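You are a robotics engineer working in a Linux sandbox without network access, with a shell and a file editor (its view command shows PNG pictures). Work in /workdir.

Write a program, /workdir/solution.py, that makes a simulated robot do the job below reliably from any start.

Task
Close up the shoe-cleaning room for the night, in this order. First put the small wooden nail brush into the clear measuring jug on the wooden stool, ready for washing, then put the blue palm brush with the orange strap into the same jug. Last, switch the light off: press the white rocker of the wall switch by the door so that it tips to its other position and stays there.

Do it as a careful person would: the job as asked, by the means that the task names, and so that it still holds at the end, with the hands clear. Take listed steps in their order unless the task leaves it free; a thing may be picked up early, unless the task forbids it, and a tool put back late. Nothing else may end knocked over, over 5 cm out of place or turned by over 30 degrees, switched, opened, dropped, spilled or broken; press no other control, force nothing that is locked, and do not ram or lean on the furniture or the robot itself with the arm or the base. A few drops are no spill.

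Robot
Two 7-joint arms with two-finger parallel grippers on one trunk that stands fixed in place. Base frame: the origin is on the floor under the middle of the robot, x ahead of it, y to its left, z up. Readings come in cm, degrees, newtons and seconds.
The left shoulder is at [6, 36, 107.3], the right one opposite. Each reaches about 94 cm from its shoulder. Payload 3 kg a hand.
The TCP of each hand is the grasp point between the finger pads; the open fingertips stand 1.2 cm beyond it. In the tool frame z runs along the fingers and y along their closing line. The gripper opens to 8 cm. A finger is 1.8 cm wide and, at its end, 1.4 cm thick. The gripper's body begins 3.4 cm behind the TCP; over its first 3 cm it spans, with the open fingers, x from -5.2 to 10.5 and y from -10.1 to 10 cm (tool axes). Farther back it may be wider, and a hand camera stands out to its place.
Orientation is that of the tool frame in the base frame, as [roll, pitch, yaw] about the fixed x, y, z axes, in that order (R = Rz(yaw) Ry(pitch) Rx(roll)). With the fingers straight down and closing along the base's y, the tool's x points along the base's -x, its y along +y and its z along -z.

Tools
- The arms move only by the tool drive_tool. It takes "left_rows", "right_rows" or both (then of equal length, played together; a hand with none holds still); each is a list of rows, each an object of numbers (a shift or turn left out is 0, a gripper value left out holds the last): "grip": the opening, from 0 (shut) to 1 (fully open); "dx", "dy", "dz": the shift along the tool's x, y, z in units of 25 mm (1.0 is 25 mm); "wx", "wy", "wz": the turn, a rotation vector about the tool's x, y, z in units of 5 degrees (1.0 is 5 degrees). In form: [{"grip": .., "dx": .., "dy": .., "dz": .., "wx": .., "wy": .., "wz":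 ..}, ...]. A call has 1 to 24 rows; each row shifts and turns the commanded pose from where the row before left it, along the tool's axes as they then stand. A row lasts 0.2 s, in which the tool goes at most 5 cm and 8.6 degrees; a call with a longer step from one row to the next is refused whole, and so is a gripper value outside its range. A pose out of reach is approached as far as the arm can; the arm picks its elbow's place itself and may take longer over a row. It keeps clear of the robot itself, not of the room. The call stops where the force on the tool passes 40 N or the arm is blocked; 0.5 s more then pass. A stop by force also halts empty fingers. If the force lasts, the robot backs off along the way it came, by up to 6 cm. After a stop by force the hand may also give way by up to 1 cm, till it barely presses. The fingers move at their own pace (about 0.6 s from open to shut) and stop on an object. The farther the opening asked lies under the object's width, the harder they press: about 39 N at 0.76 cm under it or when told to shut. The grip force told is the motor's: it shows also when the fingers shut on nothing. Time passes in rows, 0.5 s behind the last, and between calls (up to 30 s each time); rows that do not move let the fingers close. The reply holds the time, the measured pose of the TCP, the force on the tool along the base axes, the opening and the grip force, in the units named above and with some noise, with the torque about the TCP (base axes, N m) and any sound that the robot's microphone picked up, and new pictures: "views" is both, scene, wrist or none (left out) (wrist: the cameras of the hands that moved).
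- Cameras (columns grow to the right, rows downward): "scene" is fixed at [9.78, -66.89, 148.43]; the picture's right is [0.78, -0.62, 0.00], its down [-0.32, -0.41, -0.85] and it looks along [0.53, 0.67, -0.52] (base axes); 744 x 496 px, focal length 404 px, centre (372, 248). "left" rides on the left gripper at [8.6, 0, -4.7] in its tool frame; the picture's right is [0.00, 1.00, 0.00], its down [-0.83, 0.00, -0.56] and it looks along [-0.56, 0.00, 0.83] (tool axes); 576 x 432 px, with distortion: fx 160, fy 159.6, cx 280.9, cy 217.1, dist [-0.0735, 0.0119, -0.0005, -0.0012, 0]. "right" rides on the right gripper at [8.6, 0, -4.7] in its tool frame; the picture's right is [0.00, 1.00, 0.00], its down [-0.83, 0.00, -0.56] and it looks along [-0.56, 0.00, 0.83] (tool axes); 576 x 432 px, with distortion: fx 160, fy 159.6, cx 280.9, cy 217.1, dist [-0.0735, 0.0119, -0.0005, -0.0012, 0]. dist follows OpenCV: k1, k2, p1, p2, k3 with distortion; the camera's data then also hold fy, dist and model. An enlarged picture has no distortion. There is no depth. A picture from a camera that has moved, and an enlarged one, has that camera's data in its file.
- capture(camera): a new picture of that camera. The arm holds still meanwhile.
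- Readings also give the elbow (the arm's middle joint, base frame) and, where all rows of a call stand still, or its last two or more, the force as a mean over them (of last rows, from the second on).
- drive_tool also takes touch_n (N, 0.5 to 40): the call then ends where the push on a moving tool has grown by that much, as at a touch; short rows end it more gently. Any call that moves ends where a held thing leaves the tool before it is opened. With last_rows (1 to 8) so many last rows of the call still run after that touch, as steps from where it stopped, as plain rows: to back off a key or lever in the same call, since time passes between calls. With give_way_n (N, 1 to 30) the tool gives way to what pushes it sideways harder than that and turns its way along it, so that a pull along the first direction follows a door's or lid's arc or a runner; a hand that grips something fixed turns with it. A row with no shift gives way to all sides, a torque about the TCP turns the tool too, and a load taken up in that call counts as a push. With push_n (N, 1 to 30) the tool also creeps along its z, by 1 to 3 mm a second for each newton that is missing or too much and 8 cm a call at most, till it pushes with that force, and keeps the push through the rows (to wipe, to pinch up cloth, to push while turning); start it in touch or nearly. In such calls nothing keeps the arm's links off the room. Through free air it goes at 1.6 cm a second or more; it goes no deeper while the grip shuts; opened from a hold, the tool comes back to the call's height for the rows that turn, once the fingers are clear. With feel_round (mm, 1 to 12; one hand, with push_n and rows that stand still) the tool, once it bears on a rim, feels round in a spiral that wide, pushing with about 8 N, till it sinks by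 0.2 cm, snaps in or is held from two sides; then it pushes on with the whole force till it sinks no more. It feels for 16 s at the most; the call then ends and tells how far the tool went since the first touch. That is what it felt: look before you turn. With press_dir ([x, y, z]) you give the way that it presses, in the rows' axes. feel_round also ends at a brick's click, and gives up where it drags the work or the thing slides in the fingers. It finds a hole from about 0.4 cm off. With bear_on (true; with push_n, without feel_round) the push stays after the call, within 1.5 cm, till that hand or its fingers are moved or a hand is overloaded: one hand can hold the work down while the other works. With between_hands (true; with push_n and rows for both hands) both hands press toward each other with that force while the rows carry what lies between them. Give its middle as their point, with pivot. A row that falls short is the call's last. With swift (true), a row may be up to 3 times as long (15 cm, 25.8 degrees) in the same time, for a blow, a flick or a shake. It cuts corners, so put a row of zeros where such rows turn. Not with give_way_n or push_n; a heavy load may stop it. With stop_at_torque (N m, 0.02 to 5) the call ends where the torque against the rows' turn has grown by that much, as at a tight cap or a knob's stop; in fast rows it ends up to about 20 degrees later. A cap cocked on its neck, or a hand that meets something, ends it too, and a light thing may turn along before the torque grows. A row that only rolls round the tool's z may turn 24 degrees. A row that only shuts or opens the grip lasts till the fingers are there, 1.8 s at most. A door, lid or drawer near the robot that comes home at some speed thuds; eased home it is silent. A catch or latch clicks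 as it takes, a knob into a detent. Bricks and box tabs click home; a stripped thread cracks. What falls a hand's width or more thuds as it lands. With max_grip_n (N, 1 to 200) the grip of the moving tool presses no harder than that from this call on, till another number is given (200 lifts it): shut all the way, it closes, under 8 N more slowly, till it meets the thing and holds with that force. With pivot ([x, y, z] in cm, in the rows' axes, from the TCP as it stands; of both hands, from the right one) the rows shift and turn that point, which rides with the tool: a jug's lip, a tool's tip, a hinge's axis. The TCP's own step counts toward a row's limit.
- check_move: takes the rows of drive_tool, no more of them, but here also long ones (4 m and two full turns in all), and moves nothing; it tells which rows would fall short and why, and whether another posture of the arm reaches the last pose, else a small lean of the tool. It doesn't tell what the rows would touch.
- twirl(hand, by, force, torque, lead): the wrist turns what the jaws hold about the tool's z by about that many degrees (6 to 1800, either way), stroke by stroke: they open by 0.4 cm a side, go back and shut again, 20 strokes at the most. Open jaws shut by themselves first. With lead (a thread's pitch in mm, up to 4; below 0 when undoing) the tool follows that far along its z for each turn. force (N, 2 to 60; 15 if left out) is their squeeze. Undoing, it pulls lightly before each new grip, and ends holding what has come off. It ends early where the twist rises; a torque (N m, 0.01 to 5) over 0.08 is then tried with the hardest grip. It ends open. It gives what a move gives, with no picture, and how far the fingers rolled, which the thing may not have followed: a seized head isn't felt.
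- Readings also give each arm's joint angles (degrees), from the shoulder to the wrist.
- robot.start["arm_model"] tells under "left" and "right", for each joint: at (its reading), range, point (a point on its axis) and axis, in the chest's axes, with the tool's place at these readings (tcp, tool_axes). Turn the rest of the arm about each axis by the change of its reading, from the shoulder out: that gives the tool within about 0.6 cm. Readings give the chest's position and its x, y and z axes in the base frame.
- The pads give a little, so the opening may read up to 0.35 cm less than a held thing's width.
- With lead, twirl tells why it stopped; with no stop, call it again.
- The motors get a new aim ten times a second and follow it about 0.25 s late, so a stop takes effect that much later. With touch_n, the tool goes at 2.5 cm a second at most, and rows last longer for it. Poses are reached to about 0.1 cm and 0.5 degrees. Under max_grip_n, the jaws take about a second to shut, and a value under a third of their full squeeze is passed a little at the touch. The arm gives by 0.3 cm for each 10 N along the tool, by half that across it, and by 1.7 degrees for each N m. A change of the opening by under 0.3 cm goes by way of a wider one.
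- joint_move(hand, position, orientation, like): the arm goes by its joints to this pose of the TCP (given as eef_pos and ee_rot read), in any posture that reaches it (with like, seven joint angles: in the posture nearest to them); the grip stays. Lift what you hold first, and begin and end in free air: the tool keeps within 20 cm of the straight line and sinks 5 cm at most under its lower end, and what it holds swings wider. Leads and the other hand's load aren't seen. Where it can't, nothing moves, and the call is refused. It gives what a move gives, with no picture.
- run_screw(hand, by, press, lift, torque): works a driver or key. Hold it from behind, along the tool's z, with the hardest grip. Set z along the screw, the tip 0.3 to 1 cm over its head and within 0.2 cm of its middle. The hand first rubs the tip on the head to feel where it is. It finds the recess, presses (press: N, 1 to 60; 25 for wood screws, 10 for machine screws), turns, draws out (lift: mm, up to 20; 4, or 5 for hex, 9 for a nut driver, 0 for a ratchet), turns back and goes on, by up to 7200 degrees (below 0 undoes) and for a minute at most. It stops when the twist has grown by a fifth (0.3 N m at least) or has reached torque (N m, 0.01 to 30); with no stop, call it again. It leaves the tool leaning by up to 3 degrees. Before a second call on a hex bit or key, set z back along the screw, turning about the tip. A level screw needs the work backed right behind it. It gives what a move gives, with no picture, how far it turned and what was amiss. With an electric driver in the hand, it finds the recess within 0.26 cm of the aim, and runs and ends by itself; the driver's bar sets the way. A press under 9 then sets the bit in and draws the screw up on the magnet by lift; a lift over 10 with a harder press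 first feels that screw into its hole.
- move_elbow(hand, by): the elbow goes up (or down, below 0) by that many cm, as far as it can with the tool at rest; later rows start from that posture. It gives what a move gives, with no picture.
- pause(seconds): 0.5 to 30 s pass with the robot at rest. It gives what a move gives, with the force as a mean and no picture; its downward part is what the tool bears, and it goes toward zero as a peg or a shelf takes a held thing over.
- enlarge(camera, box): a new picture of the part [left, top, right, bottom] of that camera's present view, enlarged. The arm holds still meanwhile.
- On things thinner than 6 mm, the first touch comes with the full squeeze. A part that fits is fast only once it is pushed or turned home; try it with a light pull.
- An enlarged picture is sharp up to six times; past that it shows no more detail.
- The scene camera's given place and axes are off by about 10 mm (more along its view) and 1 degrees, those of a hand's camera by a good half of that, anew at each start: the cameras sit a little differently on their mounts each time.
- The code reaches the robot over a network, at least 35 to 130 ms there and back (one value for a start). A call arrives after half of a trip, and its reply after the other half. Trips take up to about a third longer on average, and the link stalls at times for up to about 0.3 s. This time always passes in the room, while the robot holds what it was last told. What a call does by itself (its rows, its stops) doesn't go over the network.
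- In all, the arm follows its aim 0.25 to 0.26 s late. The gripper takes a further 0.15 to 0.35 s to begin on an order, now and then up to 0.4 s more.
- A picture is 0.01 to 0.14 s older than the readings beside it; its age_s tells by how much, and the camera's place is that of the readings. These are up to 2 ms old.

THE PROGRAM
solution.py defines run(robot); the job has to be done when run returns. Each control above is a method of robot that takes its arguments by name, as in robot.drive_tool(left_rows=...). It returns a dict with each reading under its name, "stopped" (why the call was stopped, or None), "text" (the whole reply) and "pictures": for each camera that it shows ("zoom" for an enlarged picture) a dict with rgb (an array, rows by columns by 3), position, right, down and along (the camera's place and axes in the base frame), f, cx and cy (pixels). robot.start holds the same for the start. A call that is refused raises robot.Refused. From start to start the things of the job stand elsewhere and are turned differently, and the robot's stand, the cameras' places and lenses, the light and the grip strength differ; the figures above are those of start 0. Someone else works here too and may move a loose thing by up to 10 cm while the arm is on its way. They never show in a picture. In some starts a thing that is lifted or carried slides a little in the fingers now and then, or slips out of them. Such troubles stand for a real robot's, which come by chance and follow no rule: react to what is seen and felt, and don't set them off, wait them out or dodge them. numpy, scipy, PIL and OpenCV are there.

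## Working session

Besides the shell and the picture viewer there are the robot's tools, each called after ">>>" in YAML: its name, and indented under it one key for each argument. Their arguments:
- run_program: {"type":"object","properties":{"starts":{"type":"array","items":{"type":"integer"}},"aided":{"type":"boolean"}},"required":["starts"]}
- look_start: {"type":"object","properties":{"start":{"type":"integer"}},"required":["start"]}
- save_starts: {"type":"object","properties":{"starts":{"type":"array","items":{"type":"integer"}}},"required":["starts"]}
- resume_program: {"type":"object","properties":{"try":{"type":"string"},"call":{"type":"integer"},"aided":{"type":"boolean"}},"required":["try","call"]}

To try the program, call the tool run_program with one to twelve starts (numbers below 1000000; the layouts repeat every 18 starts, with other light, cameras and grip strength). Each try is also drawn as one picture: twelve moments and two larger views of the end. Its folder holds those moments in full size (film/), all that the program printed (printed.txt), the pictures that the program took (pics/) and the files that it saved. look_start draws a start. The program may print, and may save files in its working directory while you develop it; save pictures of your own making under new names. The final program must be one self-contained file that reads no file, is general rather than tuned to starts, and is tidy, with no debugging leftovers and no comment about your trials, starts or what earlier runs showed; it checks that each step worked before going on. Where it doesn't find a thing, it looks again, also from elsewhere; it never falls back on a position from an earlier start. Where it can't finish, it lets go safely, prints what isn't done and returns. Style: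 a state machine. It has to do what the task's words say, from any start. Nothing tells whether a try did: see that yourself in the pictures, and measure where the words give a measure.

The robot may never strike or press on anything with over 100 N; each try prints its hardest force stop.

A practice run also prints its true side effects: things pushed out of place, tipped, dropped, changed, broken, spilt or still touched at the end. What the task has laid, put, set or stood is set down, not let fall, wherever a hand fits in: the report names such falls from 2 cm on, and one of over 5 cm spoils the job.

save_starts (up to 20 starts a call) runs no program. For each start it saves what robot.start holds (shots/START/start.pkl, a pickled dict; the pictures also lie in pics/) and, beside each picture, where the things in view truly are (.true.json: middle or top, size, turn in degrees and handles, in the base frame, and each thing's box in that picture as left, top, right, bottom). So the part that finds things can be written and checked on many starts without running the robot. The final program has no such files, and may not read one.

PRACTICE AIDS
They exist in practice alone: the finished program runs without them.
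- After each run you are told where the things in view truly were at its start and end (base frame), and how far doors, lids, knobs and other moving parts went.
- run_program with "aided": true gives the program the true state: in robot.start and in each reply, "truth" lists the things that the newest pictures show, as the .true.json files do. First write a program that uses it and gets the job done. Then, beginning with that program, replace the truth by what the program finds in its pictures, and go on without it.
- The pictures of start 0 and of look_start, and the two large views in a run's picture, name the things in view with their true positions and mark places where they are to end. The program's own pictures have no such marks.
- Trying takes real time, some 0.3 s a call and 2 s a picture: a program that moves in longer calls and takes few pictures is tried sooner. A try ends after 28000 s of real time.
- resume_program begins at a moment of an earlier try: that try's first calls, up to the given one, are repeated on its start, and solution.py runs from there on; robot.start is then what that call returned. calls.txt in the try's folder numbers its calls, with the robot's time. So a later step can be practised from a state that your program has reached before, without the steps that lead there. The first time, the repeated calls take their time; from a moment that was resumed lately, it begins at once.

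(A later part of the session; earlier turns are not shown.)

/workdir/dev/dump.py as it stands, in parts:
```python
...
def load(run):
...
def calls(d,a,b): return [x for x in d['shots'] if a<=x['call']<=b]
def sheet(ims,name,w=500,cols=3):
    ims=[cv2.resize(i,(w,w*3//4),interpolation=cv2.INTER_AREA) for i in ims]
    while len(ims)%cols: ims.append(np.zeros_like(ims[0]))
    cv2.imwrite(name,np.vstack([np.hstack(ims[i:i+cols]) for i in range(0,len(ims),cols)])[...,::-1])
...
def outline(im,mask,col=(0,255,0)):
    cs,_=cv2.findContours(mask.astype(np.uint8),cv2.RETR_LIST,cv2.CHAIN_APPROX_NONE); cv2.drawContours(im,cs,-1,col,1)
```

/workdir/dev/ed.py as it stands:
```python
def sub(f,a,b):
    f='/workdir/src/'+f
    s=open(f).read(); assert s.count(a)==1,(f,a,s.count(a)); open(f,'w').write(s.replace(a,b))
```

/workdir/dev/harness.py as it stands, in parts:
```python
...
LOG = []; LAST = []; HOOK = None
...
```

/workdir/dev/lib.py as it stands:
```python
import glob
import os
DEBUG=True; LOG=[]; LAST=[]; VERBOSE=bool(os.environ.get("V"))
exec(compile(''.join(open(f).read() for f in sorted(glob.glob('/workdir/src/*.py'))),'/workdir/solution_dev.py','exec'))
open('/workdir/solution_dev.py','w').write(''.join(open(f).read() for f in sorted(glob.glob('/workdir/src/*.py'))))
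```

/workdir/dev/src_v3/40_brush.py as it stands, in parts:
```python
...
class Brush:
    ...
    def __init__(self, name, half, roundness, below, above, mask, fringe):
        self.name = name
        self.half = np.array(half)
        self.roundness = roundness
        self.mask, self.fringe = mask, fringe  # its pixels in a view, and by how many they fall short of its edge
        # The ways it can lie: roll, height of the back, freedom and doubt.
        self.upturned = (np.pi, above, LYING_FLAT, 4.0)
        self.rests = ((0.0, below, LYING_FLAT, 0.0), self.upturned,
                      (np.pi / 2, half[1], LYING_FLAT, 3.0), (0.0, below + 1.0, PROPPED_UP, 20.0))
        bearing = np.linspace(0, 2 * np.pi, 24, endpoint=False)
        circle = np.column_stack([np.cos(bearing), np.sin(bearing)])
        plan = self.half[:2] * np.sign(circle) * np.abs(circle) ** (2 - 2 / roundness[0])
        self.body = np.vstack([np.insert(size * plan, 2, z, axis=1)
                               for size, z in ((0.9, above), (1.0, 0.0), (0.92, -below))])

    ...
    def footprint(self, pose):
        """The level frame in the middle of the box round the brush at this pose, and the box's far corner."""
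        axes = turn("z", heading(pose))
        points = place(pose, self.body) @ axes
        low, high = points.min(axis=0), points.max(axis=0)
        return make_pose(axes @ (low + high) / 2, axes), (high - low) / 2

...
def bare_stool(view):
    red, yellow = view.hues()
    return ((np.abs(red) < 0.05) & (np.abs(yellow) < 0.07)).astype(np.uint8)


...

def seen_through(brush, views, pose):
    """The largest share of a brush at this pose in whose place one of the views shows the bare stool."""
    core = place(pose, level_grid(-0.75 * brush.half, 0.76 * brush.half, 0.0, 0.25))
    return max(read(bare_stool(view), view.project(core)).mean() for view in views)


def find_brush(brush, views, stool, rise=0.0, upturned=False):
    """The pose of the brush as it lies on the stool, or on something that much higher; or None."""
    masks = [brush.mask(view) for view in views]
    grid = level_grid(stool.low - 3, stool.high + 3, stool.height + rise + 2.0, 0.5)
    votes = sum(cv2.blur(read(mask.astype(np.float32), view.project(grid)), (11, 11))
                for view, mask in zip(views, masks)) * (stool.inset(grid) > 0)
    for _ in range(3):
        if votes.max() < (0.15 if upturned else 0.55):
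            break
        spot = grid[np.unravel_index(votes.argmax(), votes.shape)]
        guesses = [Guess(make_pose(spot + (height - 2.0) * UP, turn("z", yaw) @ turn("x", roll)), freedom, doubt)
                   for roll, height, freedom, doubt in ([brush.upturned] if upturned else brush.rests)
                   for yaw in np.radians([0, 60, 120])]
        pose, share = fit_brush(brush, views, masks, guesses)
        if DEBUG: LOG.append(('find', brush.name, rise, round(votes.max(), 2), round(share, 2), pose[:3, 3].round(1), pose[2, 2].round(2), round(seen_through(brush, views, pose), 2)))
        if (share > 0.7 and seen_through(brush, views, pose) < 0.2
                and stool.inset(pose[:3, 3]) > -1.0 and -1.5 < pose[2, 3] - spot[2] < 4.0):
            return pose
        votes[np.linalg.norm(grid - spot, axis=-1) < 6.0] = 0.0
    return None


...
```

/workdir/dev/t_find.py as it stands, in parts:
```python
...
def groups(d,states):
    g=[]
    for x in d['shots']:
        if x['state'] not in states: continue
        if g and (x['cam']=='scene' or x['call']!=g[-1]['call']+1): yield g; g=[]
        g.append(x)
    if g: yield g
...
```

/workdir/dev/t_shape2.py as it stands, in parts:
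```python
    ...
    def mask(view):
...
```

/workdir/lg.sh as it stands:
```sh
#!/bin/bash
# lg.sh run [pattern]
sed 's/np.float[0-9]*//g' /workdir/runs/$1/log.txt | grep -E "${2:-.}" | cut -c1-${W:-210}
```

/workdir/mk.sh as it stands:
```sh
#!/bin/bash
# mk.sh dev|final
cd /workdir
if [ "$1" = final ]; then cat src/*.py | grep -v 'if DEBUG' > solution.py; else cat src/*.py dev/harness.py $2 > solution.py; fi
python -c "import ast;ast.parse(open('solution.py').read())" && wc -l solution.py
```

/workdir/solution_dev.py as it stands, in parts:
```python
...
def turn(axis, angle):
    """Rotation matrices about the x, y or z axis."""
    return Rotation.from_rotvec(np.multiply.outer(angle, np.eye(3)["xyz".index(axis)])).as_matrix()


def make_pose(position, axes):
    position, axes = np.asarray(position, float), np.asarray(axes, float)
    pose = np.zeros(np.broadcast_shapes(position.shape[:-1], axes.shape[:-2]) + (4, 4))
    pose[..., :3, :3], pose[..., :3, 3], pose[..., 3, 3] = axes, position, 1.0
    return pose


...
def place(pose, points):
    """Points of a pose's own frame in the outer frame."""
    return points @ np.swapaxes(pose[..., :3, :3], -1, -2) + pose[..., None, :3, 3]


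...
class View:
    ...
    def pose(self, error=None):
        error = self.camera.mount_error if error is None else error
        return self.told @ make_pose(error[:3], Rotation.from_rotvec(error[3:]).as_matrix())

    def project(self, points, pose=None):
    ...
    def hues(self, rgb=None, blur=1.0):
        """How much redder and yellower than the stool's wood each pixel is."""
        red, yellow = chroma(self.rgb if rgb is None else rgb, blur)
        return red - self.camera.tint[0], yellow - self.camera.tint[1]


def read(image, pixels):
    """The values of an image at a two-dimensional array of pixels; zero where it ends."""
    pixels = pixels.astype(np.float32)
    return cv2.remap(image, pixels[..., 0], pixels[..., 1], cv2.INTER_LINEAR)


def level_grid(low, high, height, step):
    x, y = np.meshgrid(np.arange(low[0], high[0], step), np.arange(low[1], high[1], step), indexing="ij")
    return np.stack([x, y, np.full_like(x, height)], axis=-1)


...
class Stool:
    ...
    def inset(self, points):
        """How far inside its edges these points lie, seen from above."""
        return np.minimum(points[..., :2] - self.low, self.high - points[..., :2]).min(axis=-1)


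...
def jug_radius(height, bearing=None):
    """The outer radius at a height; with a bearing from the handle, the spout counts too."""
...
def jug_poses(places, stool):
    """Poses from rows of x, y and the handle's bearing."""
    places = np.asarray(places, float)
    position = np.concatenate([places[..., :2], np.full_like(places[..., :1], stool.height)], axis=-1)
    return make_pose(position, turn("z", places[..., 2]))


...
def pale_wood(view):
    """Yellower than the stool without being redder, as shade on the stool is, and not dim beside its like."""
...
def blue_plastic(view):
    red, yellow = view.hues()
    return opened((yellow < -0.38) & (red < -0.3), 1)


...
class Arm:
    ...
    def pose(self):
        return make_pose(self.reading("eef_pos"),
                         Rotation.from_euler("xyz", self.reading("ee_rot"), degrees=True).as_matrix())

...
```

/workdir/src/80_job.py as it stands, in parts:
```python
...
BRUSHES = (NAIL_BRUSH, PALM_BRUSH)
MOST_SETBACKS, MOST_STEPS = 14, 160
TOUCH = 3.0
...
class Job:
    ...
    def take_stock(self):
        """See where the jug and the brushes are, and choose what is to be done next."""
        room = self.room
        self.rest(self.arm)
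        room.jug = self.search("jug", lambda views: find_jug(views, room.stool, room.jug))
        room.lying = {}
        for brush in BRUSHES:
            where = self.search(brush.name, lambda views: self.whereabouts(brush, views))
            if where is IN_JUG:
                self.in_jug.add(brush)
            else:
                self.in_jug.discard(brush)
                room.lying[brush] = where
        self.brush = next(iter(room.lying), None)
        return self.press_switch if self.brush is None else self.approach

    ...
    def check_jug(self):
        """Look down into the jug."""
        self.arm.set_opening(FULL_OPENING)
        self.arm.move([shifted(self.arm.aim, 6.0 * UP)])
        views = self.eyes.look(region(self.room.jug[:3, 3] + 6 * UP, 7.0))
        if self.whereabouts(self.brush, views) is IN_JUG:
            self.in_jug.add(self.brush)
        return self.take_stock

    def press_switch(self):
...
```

View /tmp/a.png

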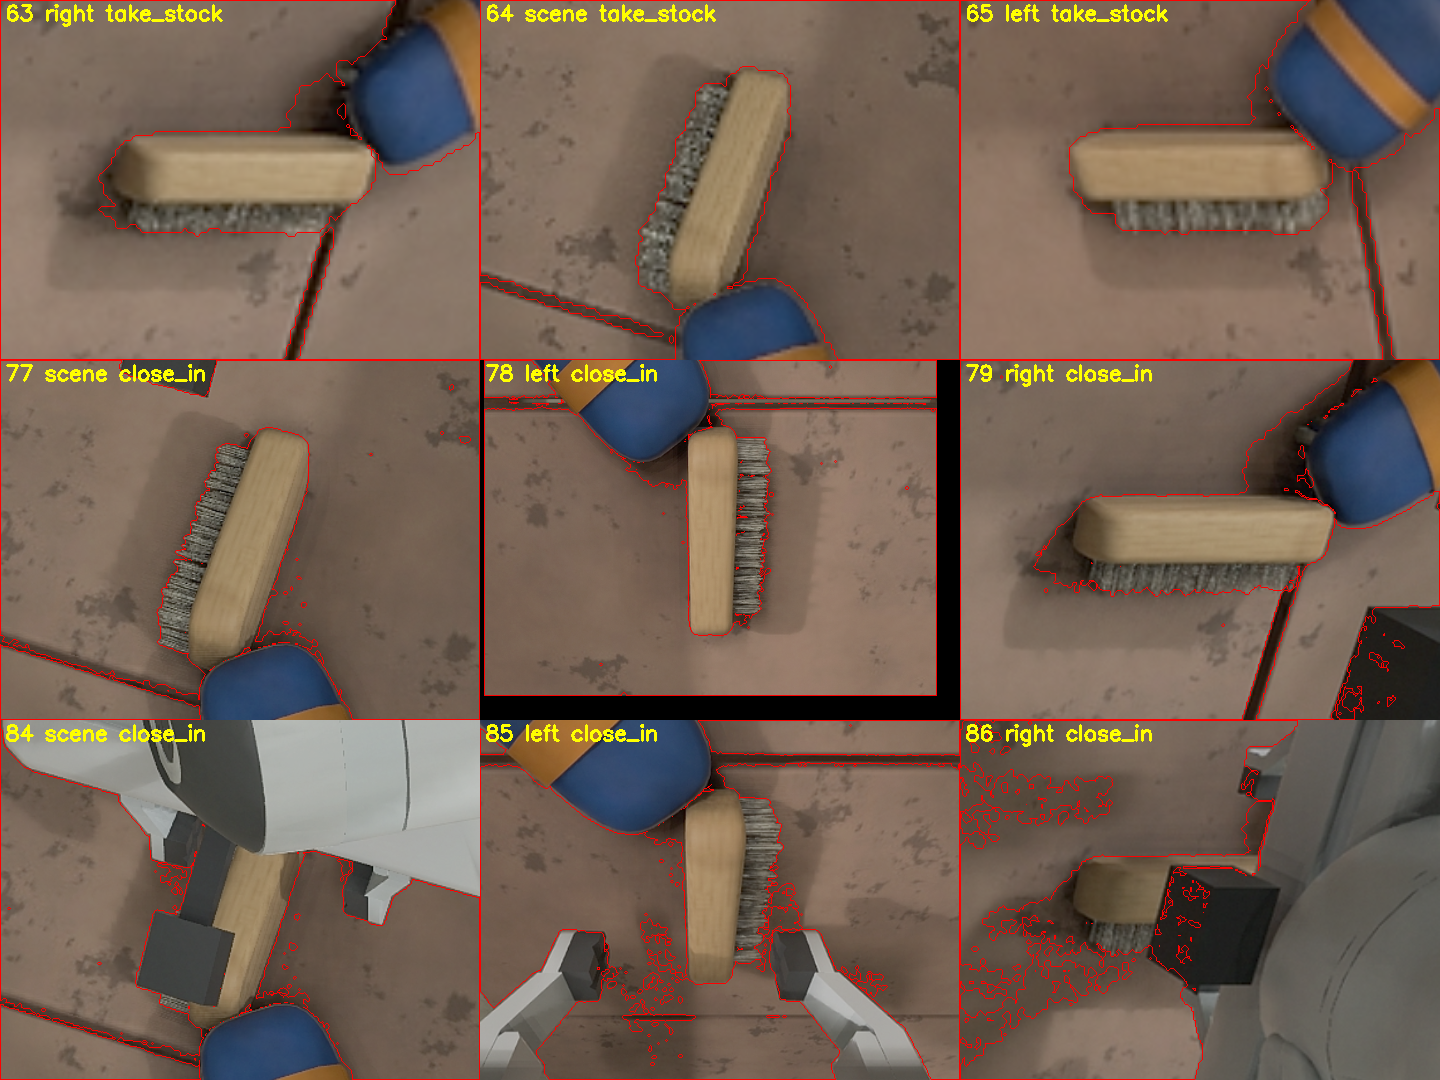

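```bash
cd /workdir/dev && python - <<'E'
from ed import sub
sub('40_brush.py','''        self.half = np.array(half)
        self.roundness = roundness
''','''        self.half, self.below = np.array(half), below
        self.roundness = roundness
''')
sub('40_brush.py','''def seen_through(brush, views, pose):
    """The largest share of a brush at this pose in whose place one of the views shows the bare stool."""
    core = place(pose, level_grid(-0.75 * brush.half, 0.76 * brush.half, 0.0, 0.25))
    return max(read(bare_stool(view), view.project(core)).mean() for view in views)
''','''def seen_through(brush, views, pose, level=0.0):
    """The largest share of a layer of a brush at this pose in whose place one of the views shows the bare stool."""
    core = place(pose, level_grid(-0.75 * brush.half, 0.76 * brush.half, level, 0.25))
    return max(read(bare_stool(view), view.project(core)).mean() for view in views)


def with_bristles(brush, views, pose):
    """The pose; for a brush on its side, turned so that its bristles lie where they hide the stool."""
    if abs(pose[2, 2]) > 0.5:
        return pose
    if DEBUG: LOG.append(('side', [round(seen_through(brush, views, way, -0.8 * brush.below), 2) for way in (pose, pose @ make_pose((0, 0, 0), turn("y", np.pi)))]))
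    return min(pose, pose @ make_pose((0, 0, 0), turn("y", np.pi)),
               key=lambda way: seen_through(brush, views, way, -0.8 * brush.below))
''')
sub('40_brush.py','''        if (share > 0.7 and seen_through(brush, views, pose) < 0.2
                and stool.inset(pose[:3, 3]) > -1.0 and -1.5 < pose[2, 3] - spot[2] < 4.0):
            return pose
''','''        if (share > 0.7 and (votes.max() > 1.3 or seen_through(brush, views, pose) < 0.2)
                and stool.inset(pose[:3, 3]) > -1.0 and -1.5 < pose[2, 3] - spot[2] < 4.0):
            return with_bristles(brush, views, pose)
''')
sub('80_job.py','''        room = self.room

        def feasible(grasp):''','''        room = self.room
        if len(self.balked) >= MOST_BALKS:
            self.balked.clear()
            return self.push_clear

        def feasible(grasp):''')
sub('80_job.py','''MOST_SETBACKS, MOST_STEPS = 14, 160''','''MOST_BALKS, MOST_SETBACKS, MOST_STEPS = 3, 14, 160''')
sub('80_job.py','''            self.in_jug.add(self.brush)
        return self.take_stock''','''            self.in_jug.add(self.brush)
            self.balked.clear()
        return self.take_stock''')
E
cat t_find.py; cat > t_side.py <<'E'
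import dump,lib,sys,numpy as np
from lib import *
np.set_printoptions(precision=2,suppress=True,linewidth=200)
for run,k,name in (('012_start2',0,'nail brush'),('020_start55',0,'nail brush'),('020_start62',0,'nail brush'),('020_start64',0,'nail brush'),('020_start70',0,'nail brush'),('020_start71',1,'blue palm brush')):
    d=dump.load(run); xs=[x for x in d['shots'] if x['state']=='take_stock']; n=0
    for i in range(len(xs)-2):
        g=xs[i:i+3]
        if [x['cam'] for x in g]!=['scene','left','right']: continue
        T=[x['T'][name] for x in g if name in x['T']]
        if not T or not 60<T[0].get('tilt',0)<110 or n>=2: continue
        LOG.clear(); p=find_brush(BRUSHES[k],[x['view'] for x in g],d['S']); n+=1
        if p is None: print(run,g[0]['call'],None); continue
        print(run,g[0]['call'],[l for l in LOG if l[0]=='side'],'footprint err',BRUSHES[k].footprint(p)[0][:2,3]-T[0]['centre'][:2])
E
python t_side.py
```

```text
# statistics of find_brush candidates in all take_stock / check_jug looks
import lib,glob,sys,numpy as np,dump
from lib import *
N={NAIL_BRUSH:'nail brush',PALM_BRUSH:'blue palm brush'}
def groups(d,states):
    g=[]
    for x in d['shots']:
        if x['state'] not in states: continue
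        if g and (x['cam']=='scene' or x['call']!=g[-1]['call']+1): yield g; g=[]
        g.append(x)
    if g: yield g
if __name__=='__main__':
  for f in sorted(glob.glob('/workdir/runs/*/dump.pkl')):
    r=f.split('/')[-2]
    if len(sys.argv)>1 and not any(r.startswith(a) for a in sys.argv[1:]): continue
    d=dump.load(r); seen=set()
    for g in groups(d,('take_stock',)):
        T={}
        for x in g: T.update(x['T'])
        key=str([(T.get(n) or {}).get('centre') for n in N.values()])+str([x['view'].told[:3,3].round(-1) for x in g])
        if key in seen: continue
        seen.add(key); vs=[x['view'] for x in g]
        for b in BRUSHES:
            t=T.get(N[b]); 
            if not t: continue
            c=np.array(t['centre']); j=np.array(T['measuring jug']['centre'])
            # brightness of the back against the stool
            rel=[]
            for v in vs:
                m=b.mask(v)>0; p=v.project(c); yy,xx=np.nonzero(m); near=np.hypot(xx-p[0],yy-p[1])<5*v.focal[0]/np.linalg.norm(v.told[:3,3]-c)
                wood=np.median(v.sample(level_grid(d['S'].low+3,d['S'].high-3,50.,1.))[...,1][v.inside(v.project(level_grid(d['S'].low+3,d['S'].high-3,50.,1.)))])
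                rel.append(round(float(np.percentile(v.rgb[yy[near],xx[near],1],20)/wood),2) if near.sum()>30 else None)
            LOG.clear(); p=find_brush(b,vs,d['S'])
            print(r,g[0]['call'],b.name[:4],'injug' if np.linalg.norm((c-j)[:2])<4 else 'out  ',t['tilt'],'->',None if p is None else round(np.linalg.norm(p[:2,3]-c[:2]),1),rel if b is NAIL_BRUSH else '',[l[3:5]+l[7:] for l in LOG])
012_start2 73 [('side', [np.float64(0.07), np.float64(0.4)])] footprint err [-0.07  0.13]
012_start2 76 [('side', [np.float64(0.07), np.float64(0.41)])] footprint err [-0.05  0.1 ]
020_start55 62 [('side', [np.float64(0.02), np.float64(1.0)])] footprint err [-0.04  0.12]
020_start55 65 [('side', [np.float64(0.02), np.float64(1.0)])] footprint err [-0.06  0.1 ]
020_start62 62 [('side', [np.float64(0.17), np.float64(1.0)])] footprint err [-0.01 -0.01]
020_start62 65 [('side', [np.float64(0.18), np.float64(1.0)])] footprint err [ 0.04 -0.02]
020_start64 63 [('side', [np.float64(0.04), np.float64(0.27)])] footprint err [-0.15  0.09]
020_start64 66 [('side', [np.float64(0.03), np.float64(0.28)])] footprint err [-0.11  0.11]
020_start70 61 [('side', [np.float64(0.97), np.float64(0.04)])] footprint err [ 0.11 -0.01]
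020_start70 64 [('side', [np.float64(0.96), np.float64(0.01)])] footprint err [0.09 0.03]
020_start71 213 [('side', [np.float64(0.24), np.float64(0.01)])] footprint err [ 0.1  -0.16]
020_start71 216 [('side', [np.float64(0.25), np.float64(0.0)])] footprint err [ 0.1  -0.15]
```

```bash
cd /workdir && tail -45 solution.py; cat /tmp/x.py | tail -2; ./mk.sh dev /tmp/x.py
```

```text
                if name == 'locate_switch': note('     switch', job.room.switch, job.room.proud_half, now['truth'].get('light switch rocker', {}).get('pivot'))
                if name == 'survey' and job.room.stool: note('     stool', job.room.stool.low, job.room.stool.high, job.room.stool.height)
                report()
        g.__name__ = name
        setattr(job, name, g)
    for n in STATES:
        if hasattr(job, n): trace(n)
    if HOOK: HOOK(job, now, note, robot)
    try:
        job.run()
    finally:
        s = job.room.stool
        _pk.dump(dict(shots=shots, cams={n: (v.camera.mount_error, v.camera.tint) for n, v in job.eyes.wide.items()}, stool=s and (s.low, s.high, s.height), switch=job.room.switch), open('dump.pkl', 'wb'))
STATES = 'survey locate_switch take_stock approach close_in pick_up carry take_aim put_in check_jug press_switch recover give_up push_clear put_back'.split()


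def HOOK(job, now, note, robot):
    carry = job.carry; done = set()
    rng = np.random.default_rng(int(abs(robot.start['left_eef_pos'][0]) * 100) + SEED)
    def dropper():
        if job.brush in done: return carry
        done.add(job.brush); room, arm = job.room, job.arm
        for _ in range(300):
            r, roll, pitch, low = SPEC(rng)
            b = rng.uniform(0, 6.28); u = np.array([np.cos(b), np.sin(b), 0])
            if abs((b - heading(room.jug) + np.pi) % (2 * np.pi) - np.pi) < 1.2 and r < 14: continue
            P = make_pose(room.jug[:3, 3] + r * u + 17.5 * UP, turn('z', b + np.pi / 2 + np.pi * rng.integers(2) + rng.normal(0, .1)) @ turn('x', roll) @ turn('y', pitch))
            T = P @ np.linalg.inv(job.held)
            if room.stool.inset(P[:3, 3]) < 14 or arm.strain(T) > 3 or room.fixed_clearance(T, OPEN_HAND) < 4: continue
            if any(np.linalg.norm((p - P)[:2, 3]) < 10 for p in room.lying.values()): continue
            if arm.can_follow(room.route(arm, arm.aim, T, job.bulk(arm)) + [T]): break
        else:
            return carry
        note('EXP drop', job.brush.name, P[:3, 3], r, roll, pitch)
        job.travel(arm, T)
        if low: arm.try_move([T], 0.4, touch_n=2)
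        job.let_go(); arm.drive([{}] * 4)
        return job.take_stock
    job.carry = lambda: dropper()
    job.carry.__name__ = 'carry'
    job.carry = dropper
    def carry2():
        return carry() if job.brush in done else dropper()
    job.carry = carry2
SEED = 1; SPEC = lambda rng: (rng.uniform(10, 20), rng.choice([-1, 1]) * rng.uniform(0.3, 0.8), rng.uniform(-.5, .5), False)
    job.carry = carry2
SEED = 1; SPEC = lambda rng: (rng.uniform(10, 20), rng.choice([-1, 1]) * rng.uniform(0.3, 0.8), rng.uniform(-.5, .5), False)
1603 solution.py
```

>>> run_program:
  starts: [57,70]
  aided: true

```text
start 57: the program ran to its end; ended at 668 s after 658 calls; force stops 0; side effects: none; picture: runs/021_start57/film.png
truly, at the start (base frame, cm): nail brush middle [46.6, -29.2, 51.7], turned -98.0 degrees; measuring jug middle [74.3, -0.9, 57.2], turned 20.0 degrees; blue palm brush middle [53.2, -2.1, 51.4], turned 113.0 degrees; light switch rocker middle [83.6, -20.0, 119.3], turned to 7.0 degrees (shut -7.0, open 7.0)
truly, at the end (base frame, cm): nail brush middle [74.8, -1.3, 52.2], turned 4.0 degrees; measuring jug middle [76.2, -1.5, 57.2], turned 15.0 degrees; blue palm brush middle [74.3, -1.6, 55.4], turned 14.0 degrees; light switch rocker middle [83.6, -20.0, 119.3], turned to 7.0 degrees (shut -7.0, open 7.0)
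truly, parts that move: light switch rocker turns from -7 (shut) to 7 (open) degrees: 7 at the start, 7 to 7 on the way, 7 at the end
take_stock: the palm brush is not to be seen
take_stock: the palm brush is not to be seen
take_stock: the palm brush is not to be seen
take_stock: the palm brush is not to be seen
take_stock: the palm brush is not to be seen
take_stock: the palm brush is not to be seen
take_stock: the palm brush is not to be seen
take_stock: the palm brush is not to be seen
take_stock: the palm brush is not to be seen
take_stock: the palm brush is not to be seen
take_stock: the palm brush is not to be seen
take_stock: the palm brush is not to be seen
take_stock: the palm brush is not to be seen
take_stock: the palm brush is not to be seen
take_stock: the palm brush is not to be seen
Not done: the palm brush is not in the jug.
Not done: the light is still on.

start 70: the program ran to its end; ended at 611 s after 622 calls; force stops 0; side effects: none; picture: runs/021_start70/film.png
truly, at the start (base frame, cm): nail brush middle [53.0, -17.5, 51.7], turned -89.0 degrees; measuring jug middle [69.7, 3.7, 57.2], turned -96.0 degrees; blue palm brush middle [43.1, 10.1, 51.4], turned 129.0 degrees; light switch rocker middle [83.6, -15.0, 119.3], turned to 7.0 degrees (shut -7.0, open 7.0)
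truly, at the end (base frame, cm): nail brush middle [69.9, 5.2, 52.1], turned -68.0 degrees; measuring jug middle [69.8, 3.8, 57.2], turned -96.0 degrees; blue palm brush middle [70.1, 6.0, 55.2], turned 65.0 degrees; light switch rocker middle [83.6, -15.0, 119.3], turned to 7.0 degrees (shut -7.0, open 7.0)
truly, parts that move: light switch rocker turns from -7 (shut) to 7 (open) degrees: 7 at the start, 7 to 7 on the way, 7 at the end
carry2: the left hand did not get there: stopped in row 17 (left hand): the held thing left the tool; the commanded pose is now the measured one
take_stock: the palm brush is not to be seen
take_stock: the palm brush is not to be seen
take_stock: the palm brush is not to be seen
take_stock: the palm brush is not to be seen
take_stock: the palm brush is not to be seen
take_stock: the palm brush is not to be seen
take_stock: the palm brush is not to be seen
take_stock: the palm brush is not to be seen
take_stock: the palm brush is not to be seen
take_stock: the palm brush is not to be seen
take_stock: the palm brush is not to be seen
take_stock: the palm brush is not to be seen
take_stock: the palm brush is not to be seen
take_stock: the palm brush is not to be seen
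Not done: the palm brush is not in the jug.
Not done: the light is still on.
```

```bash
cd /workdir && for r in 021_start57 021_start70; do W=200 ./lg.sh $r 'TROUBLE|!|EXP|injug|check_jug|put_in|find palm|take_stock|cal ' | head -44; echo; done
```

```text
[24s c17]      cal [(144, 143), (95, 92), (137, 135), (145, 143), (149, 143), (146, 143)] [0.332, -0.205, 0.297, 0.023, 0.002, -0.005, 0.143, -0.367, 0.421, 0.017, -0.002, -0.0, -0.42, -0.236, 0.341, 
[39s c35] take_stock cpu 1.0 right [41.99, -29.83, 112.14] [-180.0, 0.1, -179.9] w 8.01 q [ -4 -36  12 144   7  71   3] aimerr [-0.01  0.17  0.14]
[39s c35]      find palm brush 0.0 1.69 1.0 [53.2 -2.1 51.8] 1.0 0.0
[62s c56] EXP drop nail brush [62.49  9.04 67.5 ] 14.800018955679 0.6560082614375203 -0.022362740095490552
[72s c59]    ! drive_tool None thud {'right': ([62.42, 9.07, 71.03], 4.26)}
[83s c71] take_stock cpu 1.1 right [42.03, -29.8, 112.24] [-179.9, 0.1, -179.8] w 4.26 q [-17 -38  22 144  14  72  -3] aimerr [0.03 0.2  0.24]
[83s c71]      find palm brush 0.0 1.7 1.0 [53.2 -2.1 51.8] 1.0 0.0
[122s c106] put_in cpu 0.6 right [71.01, -2.18, 70.49] [180.0, 0.2, -167.5] w 4.07 q [ 11  68  24  71 -30  47  29] aimerr [0.18 0.21 0.24]
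[124s c111] check_jug cpu 0.2 right [71.02, -2.05, 76.39] [180.0, 0.0, -167.5] w 7.99 q [  8  61  26  75 -30  50  30] aimerr [0.19 0.34 0.14]
[124s c111]      injug nail brush [0, 0, 139] 0
[133s c125] take_stock cpu 1.3 left [59.37, 5.59, 87.82] [179.9, -0.2, 129.9] w 7.98 q [ 25  26   4 113  -3  41 -18] aimerr [-0.13  0.09 -0.18]
[133s c125]      injug nail brush [0, 0, 56] 0
[133s c125]      injug nail brush [0, 43, 56] 7
[133s c125]      find palm brush 0.0 1.68 1.0 [53.2 -2.1 51.8] 1.0 0.0
[151s c147]      refind palm brush 1.0 [0.06 0.01]
[151s c147]      refind palm brush 1.0 [0.02 0.03]
[154s c150] EXP drop palm brush [66.75 10.22 67.5 ] 12.977855440350098 -0.724821723621612 0.37618790617763753
[163s c153]    ! drive_tool None thud {'left': ([66.72, 10.25, 73.12], 5.54)}
[172s c165] take_stock cpu 1.1 left [41.95, 30.14, 112.01] [-180.0, 0.0, 179.9] w 5.54 q [ -1 -35   9 145   5  70   4] aimerr [-0.05  0.14  0.01]
[172s c165]      injug palm brush [0, 0, 0] 0
[172s c165]      find palm brush 0.0 0.41 0.93 [66.7  2.9 51.2] -1.0 0.0
[199s c177]      refind palm brush 0.83 [0.13 0.01]
[207s c188] take_stock cpu 1.0 left [42.0, 30.05, 111.69] [-179.9, 0.1, 179.8] w 7.97 q [  0 -35   8 145   5  70   4] aimerr [ 0.    0.05 -0.31]
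[207s c188]      injug palm brush [0, 0, 0] 0
[207s c188]      find palm brush 0.0 0.5 0.93 [66.5  2.4 51.2] -1.0 0.0
[228s c206]      refind palm brush 0.93 [0.09 0.02]
[228s c206]      refind palm brush 0.93 [0.05 0.01]
[246s c223] put_in cpu 0.8 right [73.83, -1.76, 69.15] [179.8, 9.9, -168.6] w 5.41 q [ 11  71  22  69 -38  37  35] aimerr [0.2  0.24 0.15]
[248s c228] check_jug cpu 0.1 right [73.7, -1.92, 75.1] [179.8, 10.0, -168.6] w 7.98 q [  8  63  25  76 -38  39  36] aimerr [0.07 0.08 0.1 ]
[248s c228]      injug palm brush [4, 7, 17] 2
[277s c255]   TROUBLE Trouble('the palm brush is not to be seen')
[277s c255] take_stock cpu 1.7 right [59.67, -9.32, 88.1] [-179.9, -19.9, 129.9] w 7.98 q [ -6  30  31 112   5  48  68] aimerr [0.17 0.18 0.1 ]
[277s c255]      injug palm brush [2, 0, 0] 0
[277s c255]      injug palm brush [0, 0, 0] 0
[277s c255]      injug palm brush [0, 0, 0] 0
[277s c255]      find palm brush 14.5 1.0 0.42 [37.8 26.  67.1] -0.0 0.6
[277s c255]      find palm brush 14.5 0.99 0.33 [41.5 15.1 67. ] 0.0 1.0
[277s c255]      injug palm brush [0, 0, 0] 0
[277s c255]      injug palm brush [0, 0, 0] 0
[303s c283]   TROUBLE Trouble('the palm brush is not to be seen')
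[303s c283] take_stock cpu 1.8 right [59.67, -9.25, 88.17] [179.9, -19.9, 129.9] w 7.98 q [ 10  27  13 111  17  50  60] aimerr [0.17 0.25 0.17]
[303s c283]      injug palm brush [0, 0, 0] 0
[303s c283]      injug palm brush [0, 0, 0] 0
[303s c283]      injug palm brush [0, 0, 0] 0

[23s c17]      cal [(147, 143), (133, 128), (145, 142), (150, 145), (149, 143), (148, 143)] [0.124, 0.002, -0.499, 0.013, 0.003, 0.005, 0.254, -0.204, -1.328, 0.004, 0.002, 0.002, -0.276, -0.394, -0.1
[39s c35] take_stock cpu 1.0 right [41.89, -29.97, 112.11] [179.6, 0.0, 180.0] w 8.01 q [-10 -37  16 144  10  71   0] aimerr [-0.11  0.03  0.11]
[39s c35]      find palm brush 0.0 1.67 1.0 [43.  10.2 51.8] 1.0 0.0
[62s c56] EXP drop nail brush [51.2   3.69 67.58] 18.79266639706845 0.4139547103357244 0.33745296929264124
[66s c57]    ! drive_tool stopped in row 17 (left hand): the held thing left the tool; the commanded pose is now the measured one thud {'left': ([51.13, 5.29, 71.53], 0.0)}
[73s c69] take_stock cpu 1.1 left [42.03, 29.66, 112.16] [180.0, 0.1, 179.6] w 0.62 q [  8 -35   2 144   1  70   8] aimerr [ 0.03 -0.34  0.16]
[73s c69]      find palm brush 0.0 1.66 1.0 [43.  10.2 51.8] 1.0 0.0
[109s c103]    ! drive_tool None thud {'left': ([69.91, 4.68, 61.98], 4.26)}
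[110s c104] put_in cpu 1.4 left [69.99, 4.79, 66.04] [179.9, 0.0, 108.8] w 4.26 q [ 17  68  12  75 -18  39 -36] aimerr [ 0.01 -0.22 -0.04]
[112s c109] check_jug cpu 0.3 left [69.89, 4.81, 71.87] [-179.9, -0.2, 108.9] w 7.99 q [ 16  60  13  81 -17  42 -36] aimerr [-0.09 -0.2  -0.21]
[112s c109]      injug nail brush [40, 255, 161] 105
[118s c119] take_stock cpu 1.1 left [42.23, 29.84, 112.1] [179.8, -0.2, 179.5] w 7.99 q [  7 -34   3 144   1  70   8] aimerr [ 0.23 -0.16  0.1 ]
[118s c119]      find palm brush 0.0 1.66 1.0 [43.  10.2 51.8] 1.0 0.0
[137s c137]      refind palm brush 1.0 [0.08 0.01]
[137s c137]      refind palm brush 1.0 [0.05 0.01]
[140s c140] EXP drop palm brush [55.68 12.28 67.58] 15.991391167238639 -0.42811674618876283 0.03857060318691563
[147s c142]    ! drive_tool None thud {'left': ([55.7, 12.1, 70.26], 5.48)}
[155s c154] take_stock cpu 1.3 left [41.93, 29.76, 112.06] [179.6, -0.3, 179.8] w 5.48 q [-18 -38  23 144  14  72  -4] aimerr [-0.07 -0.24  0.06]
[155s c154]      injug palm brush [0, 0, 0] 0
[155s c154]      find palm brush 0.0 0.33 0.88 [60.9  9.8 51.2] -1.0 0.0
[180s c166]      refind palm brush 0.88 [0.13 0.01]
[186s c177] take_stock cpu 1.2 right [41.85, -30.16, 112.28] [179.7, -0.2, -180.0] w 8.01 q [ 13 -35  -4 144  -2  71  11] aimerr [-0.15 -0.16  0.28]
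[186s c177]      injug palm brush [0, 0, 0] 0
[186s c177]      find palm brush 0.0 0.29 0.88 [63.2 14.1 51.2] -1.0 0.0
[206s c195]      refind palm brush 0.88 [0.1  0.02]
[206s c195]      refind palm brush 0.88 [0.04 0.02]
[224s c212] put_in cpu 0.8 left [70.53, 6.17, 70.25] [-180.0, -10.2, 78.9] w 5.78 q [  9  66  24  74 -42  52 -52] aimerr [ 0.02 -0.31 -0.08]
[226s c217] check_jug cpu 0.1 left [70.5, 6.14, 76.14] [-180.0, -10.2, 78.9] w 7.96 q [  8  59  25  79 -40  54 -53] aimerr [-0.01 -0.34 -0.19]
[226s c217]      injug palm brush [3, 46, 2] 0
[253s c244]   TROUBLE Trouble('the palm brush is not to be seen')
[253s c244] take_stock cpu 1.8 right [52.4, -7.4, 88.3] [179.7, -20.3, 130.0] w 8.01 q [ 27  18   0 124  28  46  56] aimerr [-0.1   0.1   0.22]
[253s c244]      injug palm brush [0, 0, 0] 0
[253s c244]      injug palm brush [0, 0, 0] 0
[253s c244]      injug palm brush [0, 0, 0] 0
[253s c244]      find palm brush 14.5 1.0 0.72 [38.6 11.2 74.3] 0.66 1.0
[253s c244]      find palm brush 14.5 0.93 0.72 [38.6 11.2 74.3] 0.67 1.0
[253s c244]      injug palm brush [0, 0, 0] 0
[253s c244]      injug palm brush [0, 0, 0] 0
[279s c272]   TROUBLE Trouble('the palm brush is not to be seen')
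[279s c272] take_stock cpu 1.8 right [52.5, -7.35, 88.36] [179.8, -20.3, 130.1] w 8.01 q [ 52  20 -25 123  38  50  50] aimerr [0.   0.15 0.28]
[279s c272]      injug palm brush [0, 0, 0] 0
[279s c272]      injug palm brush [0, 0, 0] 0
[279s c272]      injug palm brush [0, 0, 0] 0
[279s c272]      find palm brush 14.5 1.0 0.36 [36.4 19.2 66.3] 1.0 1.0
```

```bash
cd /workdir/dev && python - <<'E'
import dump,lib,sys,numpy as np,cv2
from lib import *
ims=[]
for run,rs in (('021_start57',((109,111,0),(226,228,1))),('021_start70',((215,217,1),))):
  d=dump.load(run)
  for a,b,k in rs:
    for x in dump.calls(d,a,b):
        v=x['view']; im=(255*(v.rgb/255.)**0.7).astype(np.uint8); dump.outline(im,BRUSHES[k].mask(v))
        cv2.putText(im,f"{run} {x['call']} {x['cam']} {x['state']}",(5,20),0,0.7,(255,255,0),2); ims.append(im)
dump.sheet(ims,'/tmp/a.png',520,3)
E
```

```text
(no output)
```

View /tmp/a.png

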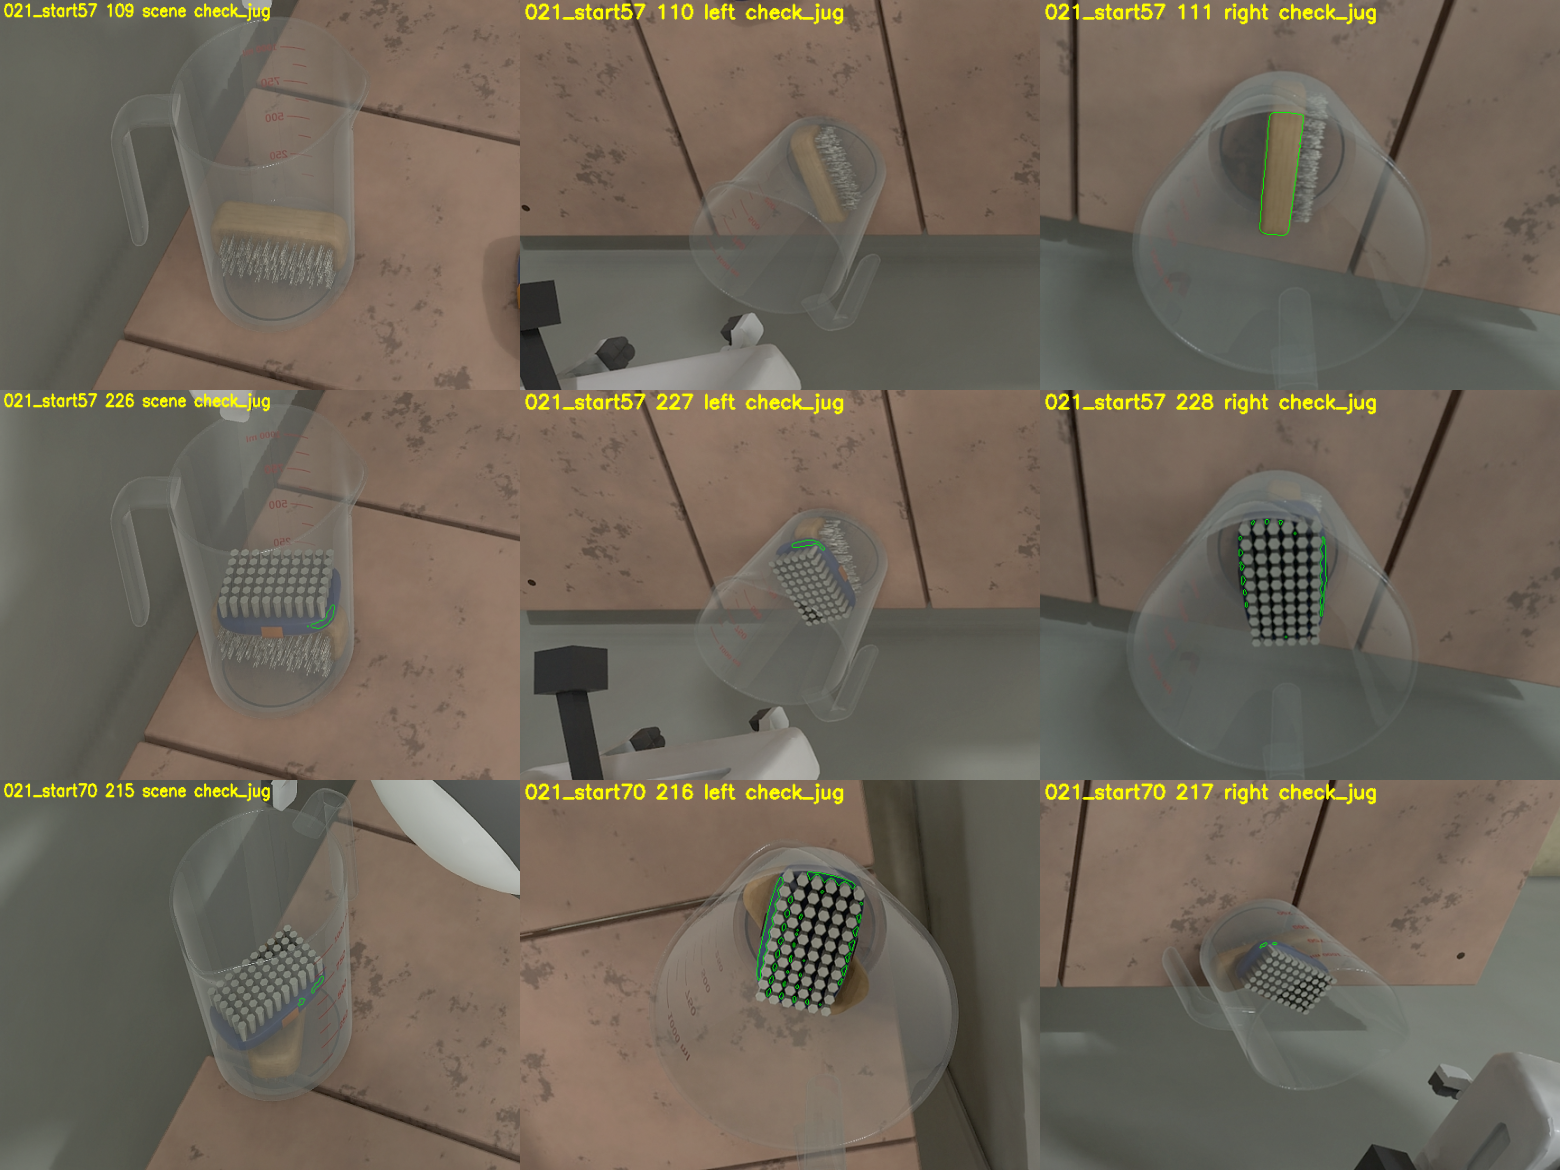

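```bash
cd /workdir/dev && cat > mk_injug.py <<'E'
# cache of looks at the jug: per view hue values at the voxels inside the jug
import dump,lib,glob,pickle,numpy as np,cv2
from lib import *
from t_find import groups
inside=np.concatenate([level_grid((-5,-5),(5.1,5.1),h,0.5) for h in np.arange(1,13,0.5)])
hollow=np.hypot(inside[...,0],inside[...,1])<jug_radius(inside[...,2])-0.7
out=[]
for f in sorted(glob.glob('/workdir/runs/*/dump.pkl')):
    r=f.split('/')[-2]
    if r<'010' or r=='020_start57': continue
    d=dump.load(r); seen=set()
    for g in groups(d,('take_stock','check_jug')):
        T={}
        for x in g: T.update(x['T'])
        if 'measuring jug' not in T or len(g)<2: continue
        key=str([(T.get(n) or {}).get('centre') for n in ('nail brush','blue palm brush')])+str([x['view'].told[:3,3].round(-1) for x in g])
        if key in seen: continue
        seen.add(key)
        j=T['measuring jug']; a=np.radians(j['yaw']); c=j['centre'][:2]-1.5*np.array([np.cos(a),np.sin(a)])
        jug=jug_poses([*c,a],d['S'])
        st={}
        for n in ('nail brush','blue palm brush'):
            t=T.get(n); st[n]=None if t is None else (np.linalg.norm(t['centre'][:2]-c).round(1),t['centre'][2],t.get('tilt'))
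        V=[]
        for x in g:
            v=x['view']; p=v.project(place(jug,inside)); red,yel=v.hues()
            V.append(dict(cam=x['cam'],red=read(red,p)[hollow],yel=read(yel,p)[hollow],g=read(v.rgb,p)[...,1][hollow],seen=v.inside(p)[hollow],
               nail=read(pale_wood(v),p)[hollow],palm=read(blue_plastic(v),p)[hollow]))
        out.append(dict(run=r,call=g[0]['call'],state=g[0]['state'],st=st,V=V))
pickle.dump(out,open('/tmp/injug.pkl','wb')); print(len(out))
E
time python mk_injug.py; python - <<'E'
import pickle,numpy as np,cv2
D=pickle.load(open('/tmp/injug.pkl','rb'))
# 2-D hue histograms: empty jug, nail only, both
def cls(e):
    n,p=e['st']['nail brush'],e['st']['blue palm brush']
    i=lambda s: s is not None and s[0]<4 and s[1]<63
    if n is None or p is None: return None
    return (i(n),i(p))
H={}
for e in D:
    c=cls(e)
    if c is None: continue
    for v in e['V']:
        h,_,_=np.histogram2d(v['red'][v['seen']],v['yel'][v['seen']],bins=200,range=[[-0.7,0.3],[-0.7,0.3]])
        H[c]=H.get(c,0)+h
print({k:int(v.sum()) for k,v in H.items()})
ims=[]
for c in ((False,False),(True,False),(True,True)):
    h=np.log1p(H[c]); im=cv2.applyColorMap((255*h/h.max()).astype(np.uint8),cv2.COLORMAP_TURBO); im=cv2.resize(im,(600,600),interpolation=cv2.INTER_NEAREST)
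    for k in range(11):
        cv2.line(im,(60*k,0),(60*k,600),(90,90,90),1); cv2.line(im,(0,60*k),(600,60*k),(90,90,90),1)
        cv2.putText(im,f'{-0.7+0.1*k:.1f}',(60*k,595),0,0.4,(255,255,255)); cv2.putText(im,f'{-0.7+0.1*k:.1f}',(0,60*k+12),0,0.4,(255,255,255))
    cv2.putText(im,f'{c} x=yellow y=red',(100,20),0,0.6,(255,255,255)); ims.append(im)
cv2.imwrite('/tmp/a.png',np.hstack(ims))
E
```

```text
248
{(np.False_, np.False_): 1480811, (True, np.False_): 2035917, (True, True): 1441477}
real	0m49.349s
user	0m46.013s
sys	0m3.034s
```

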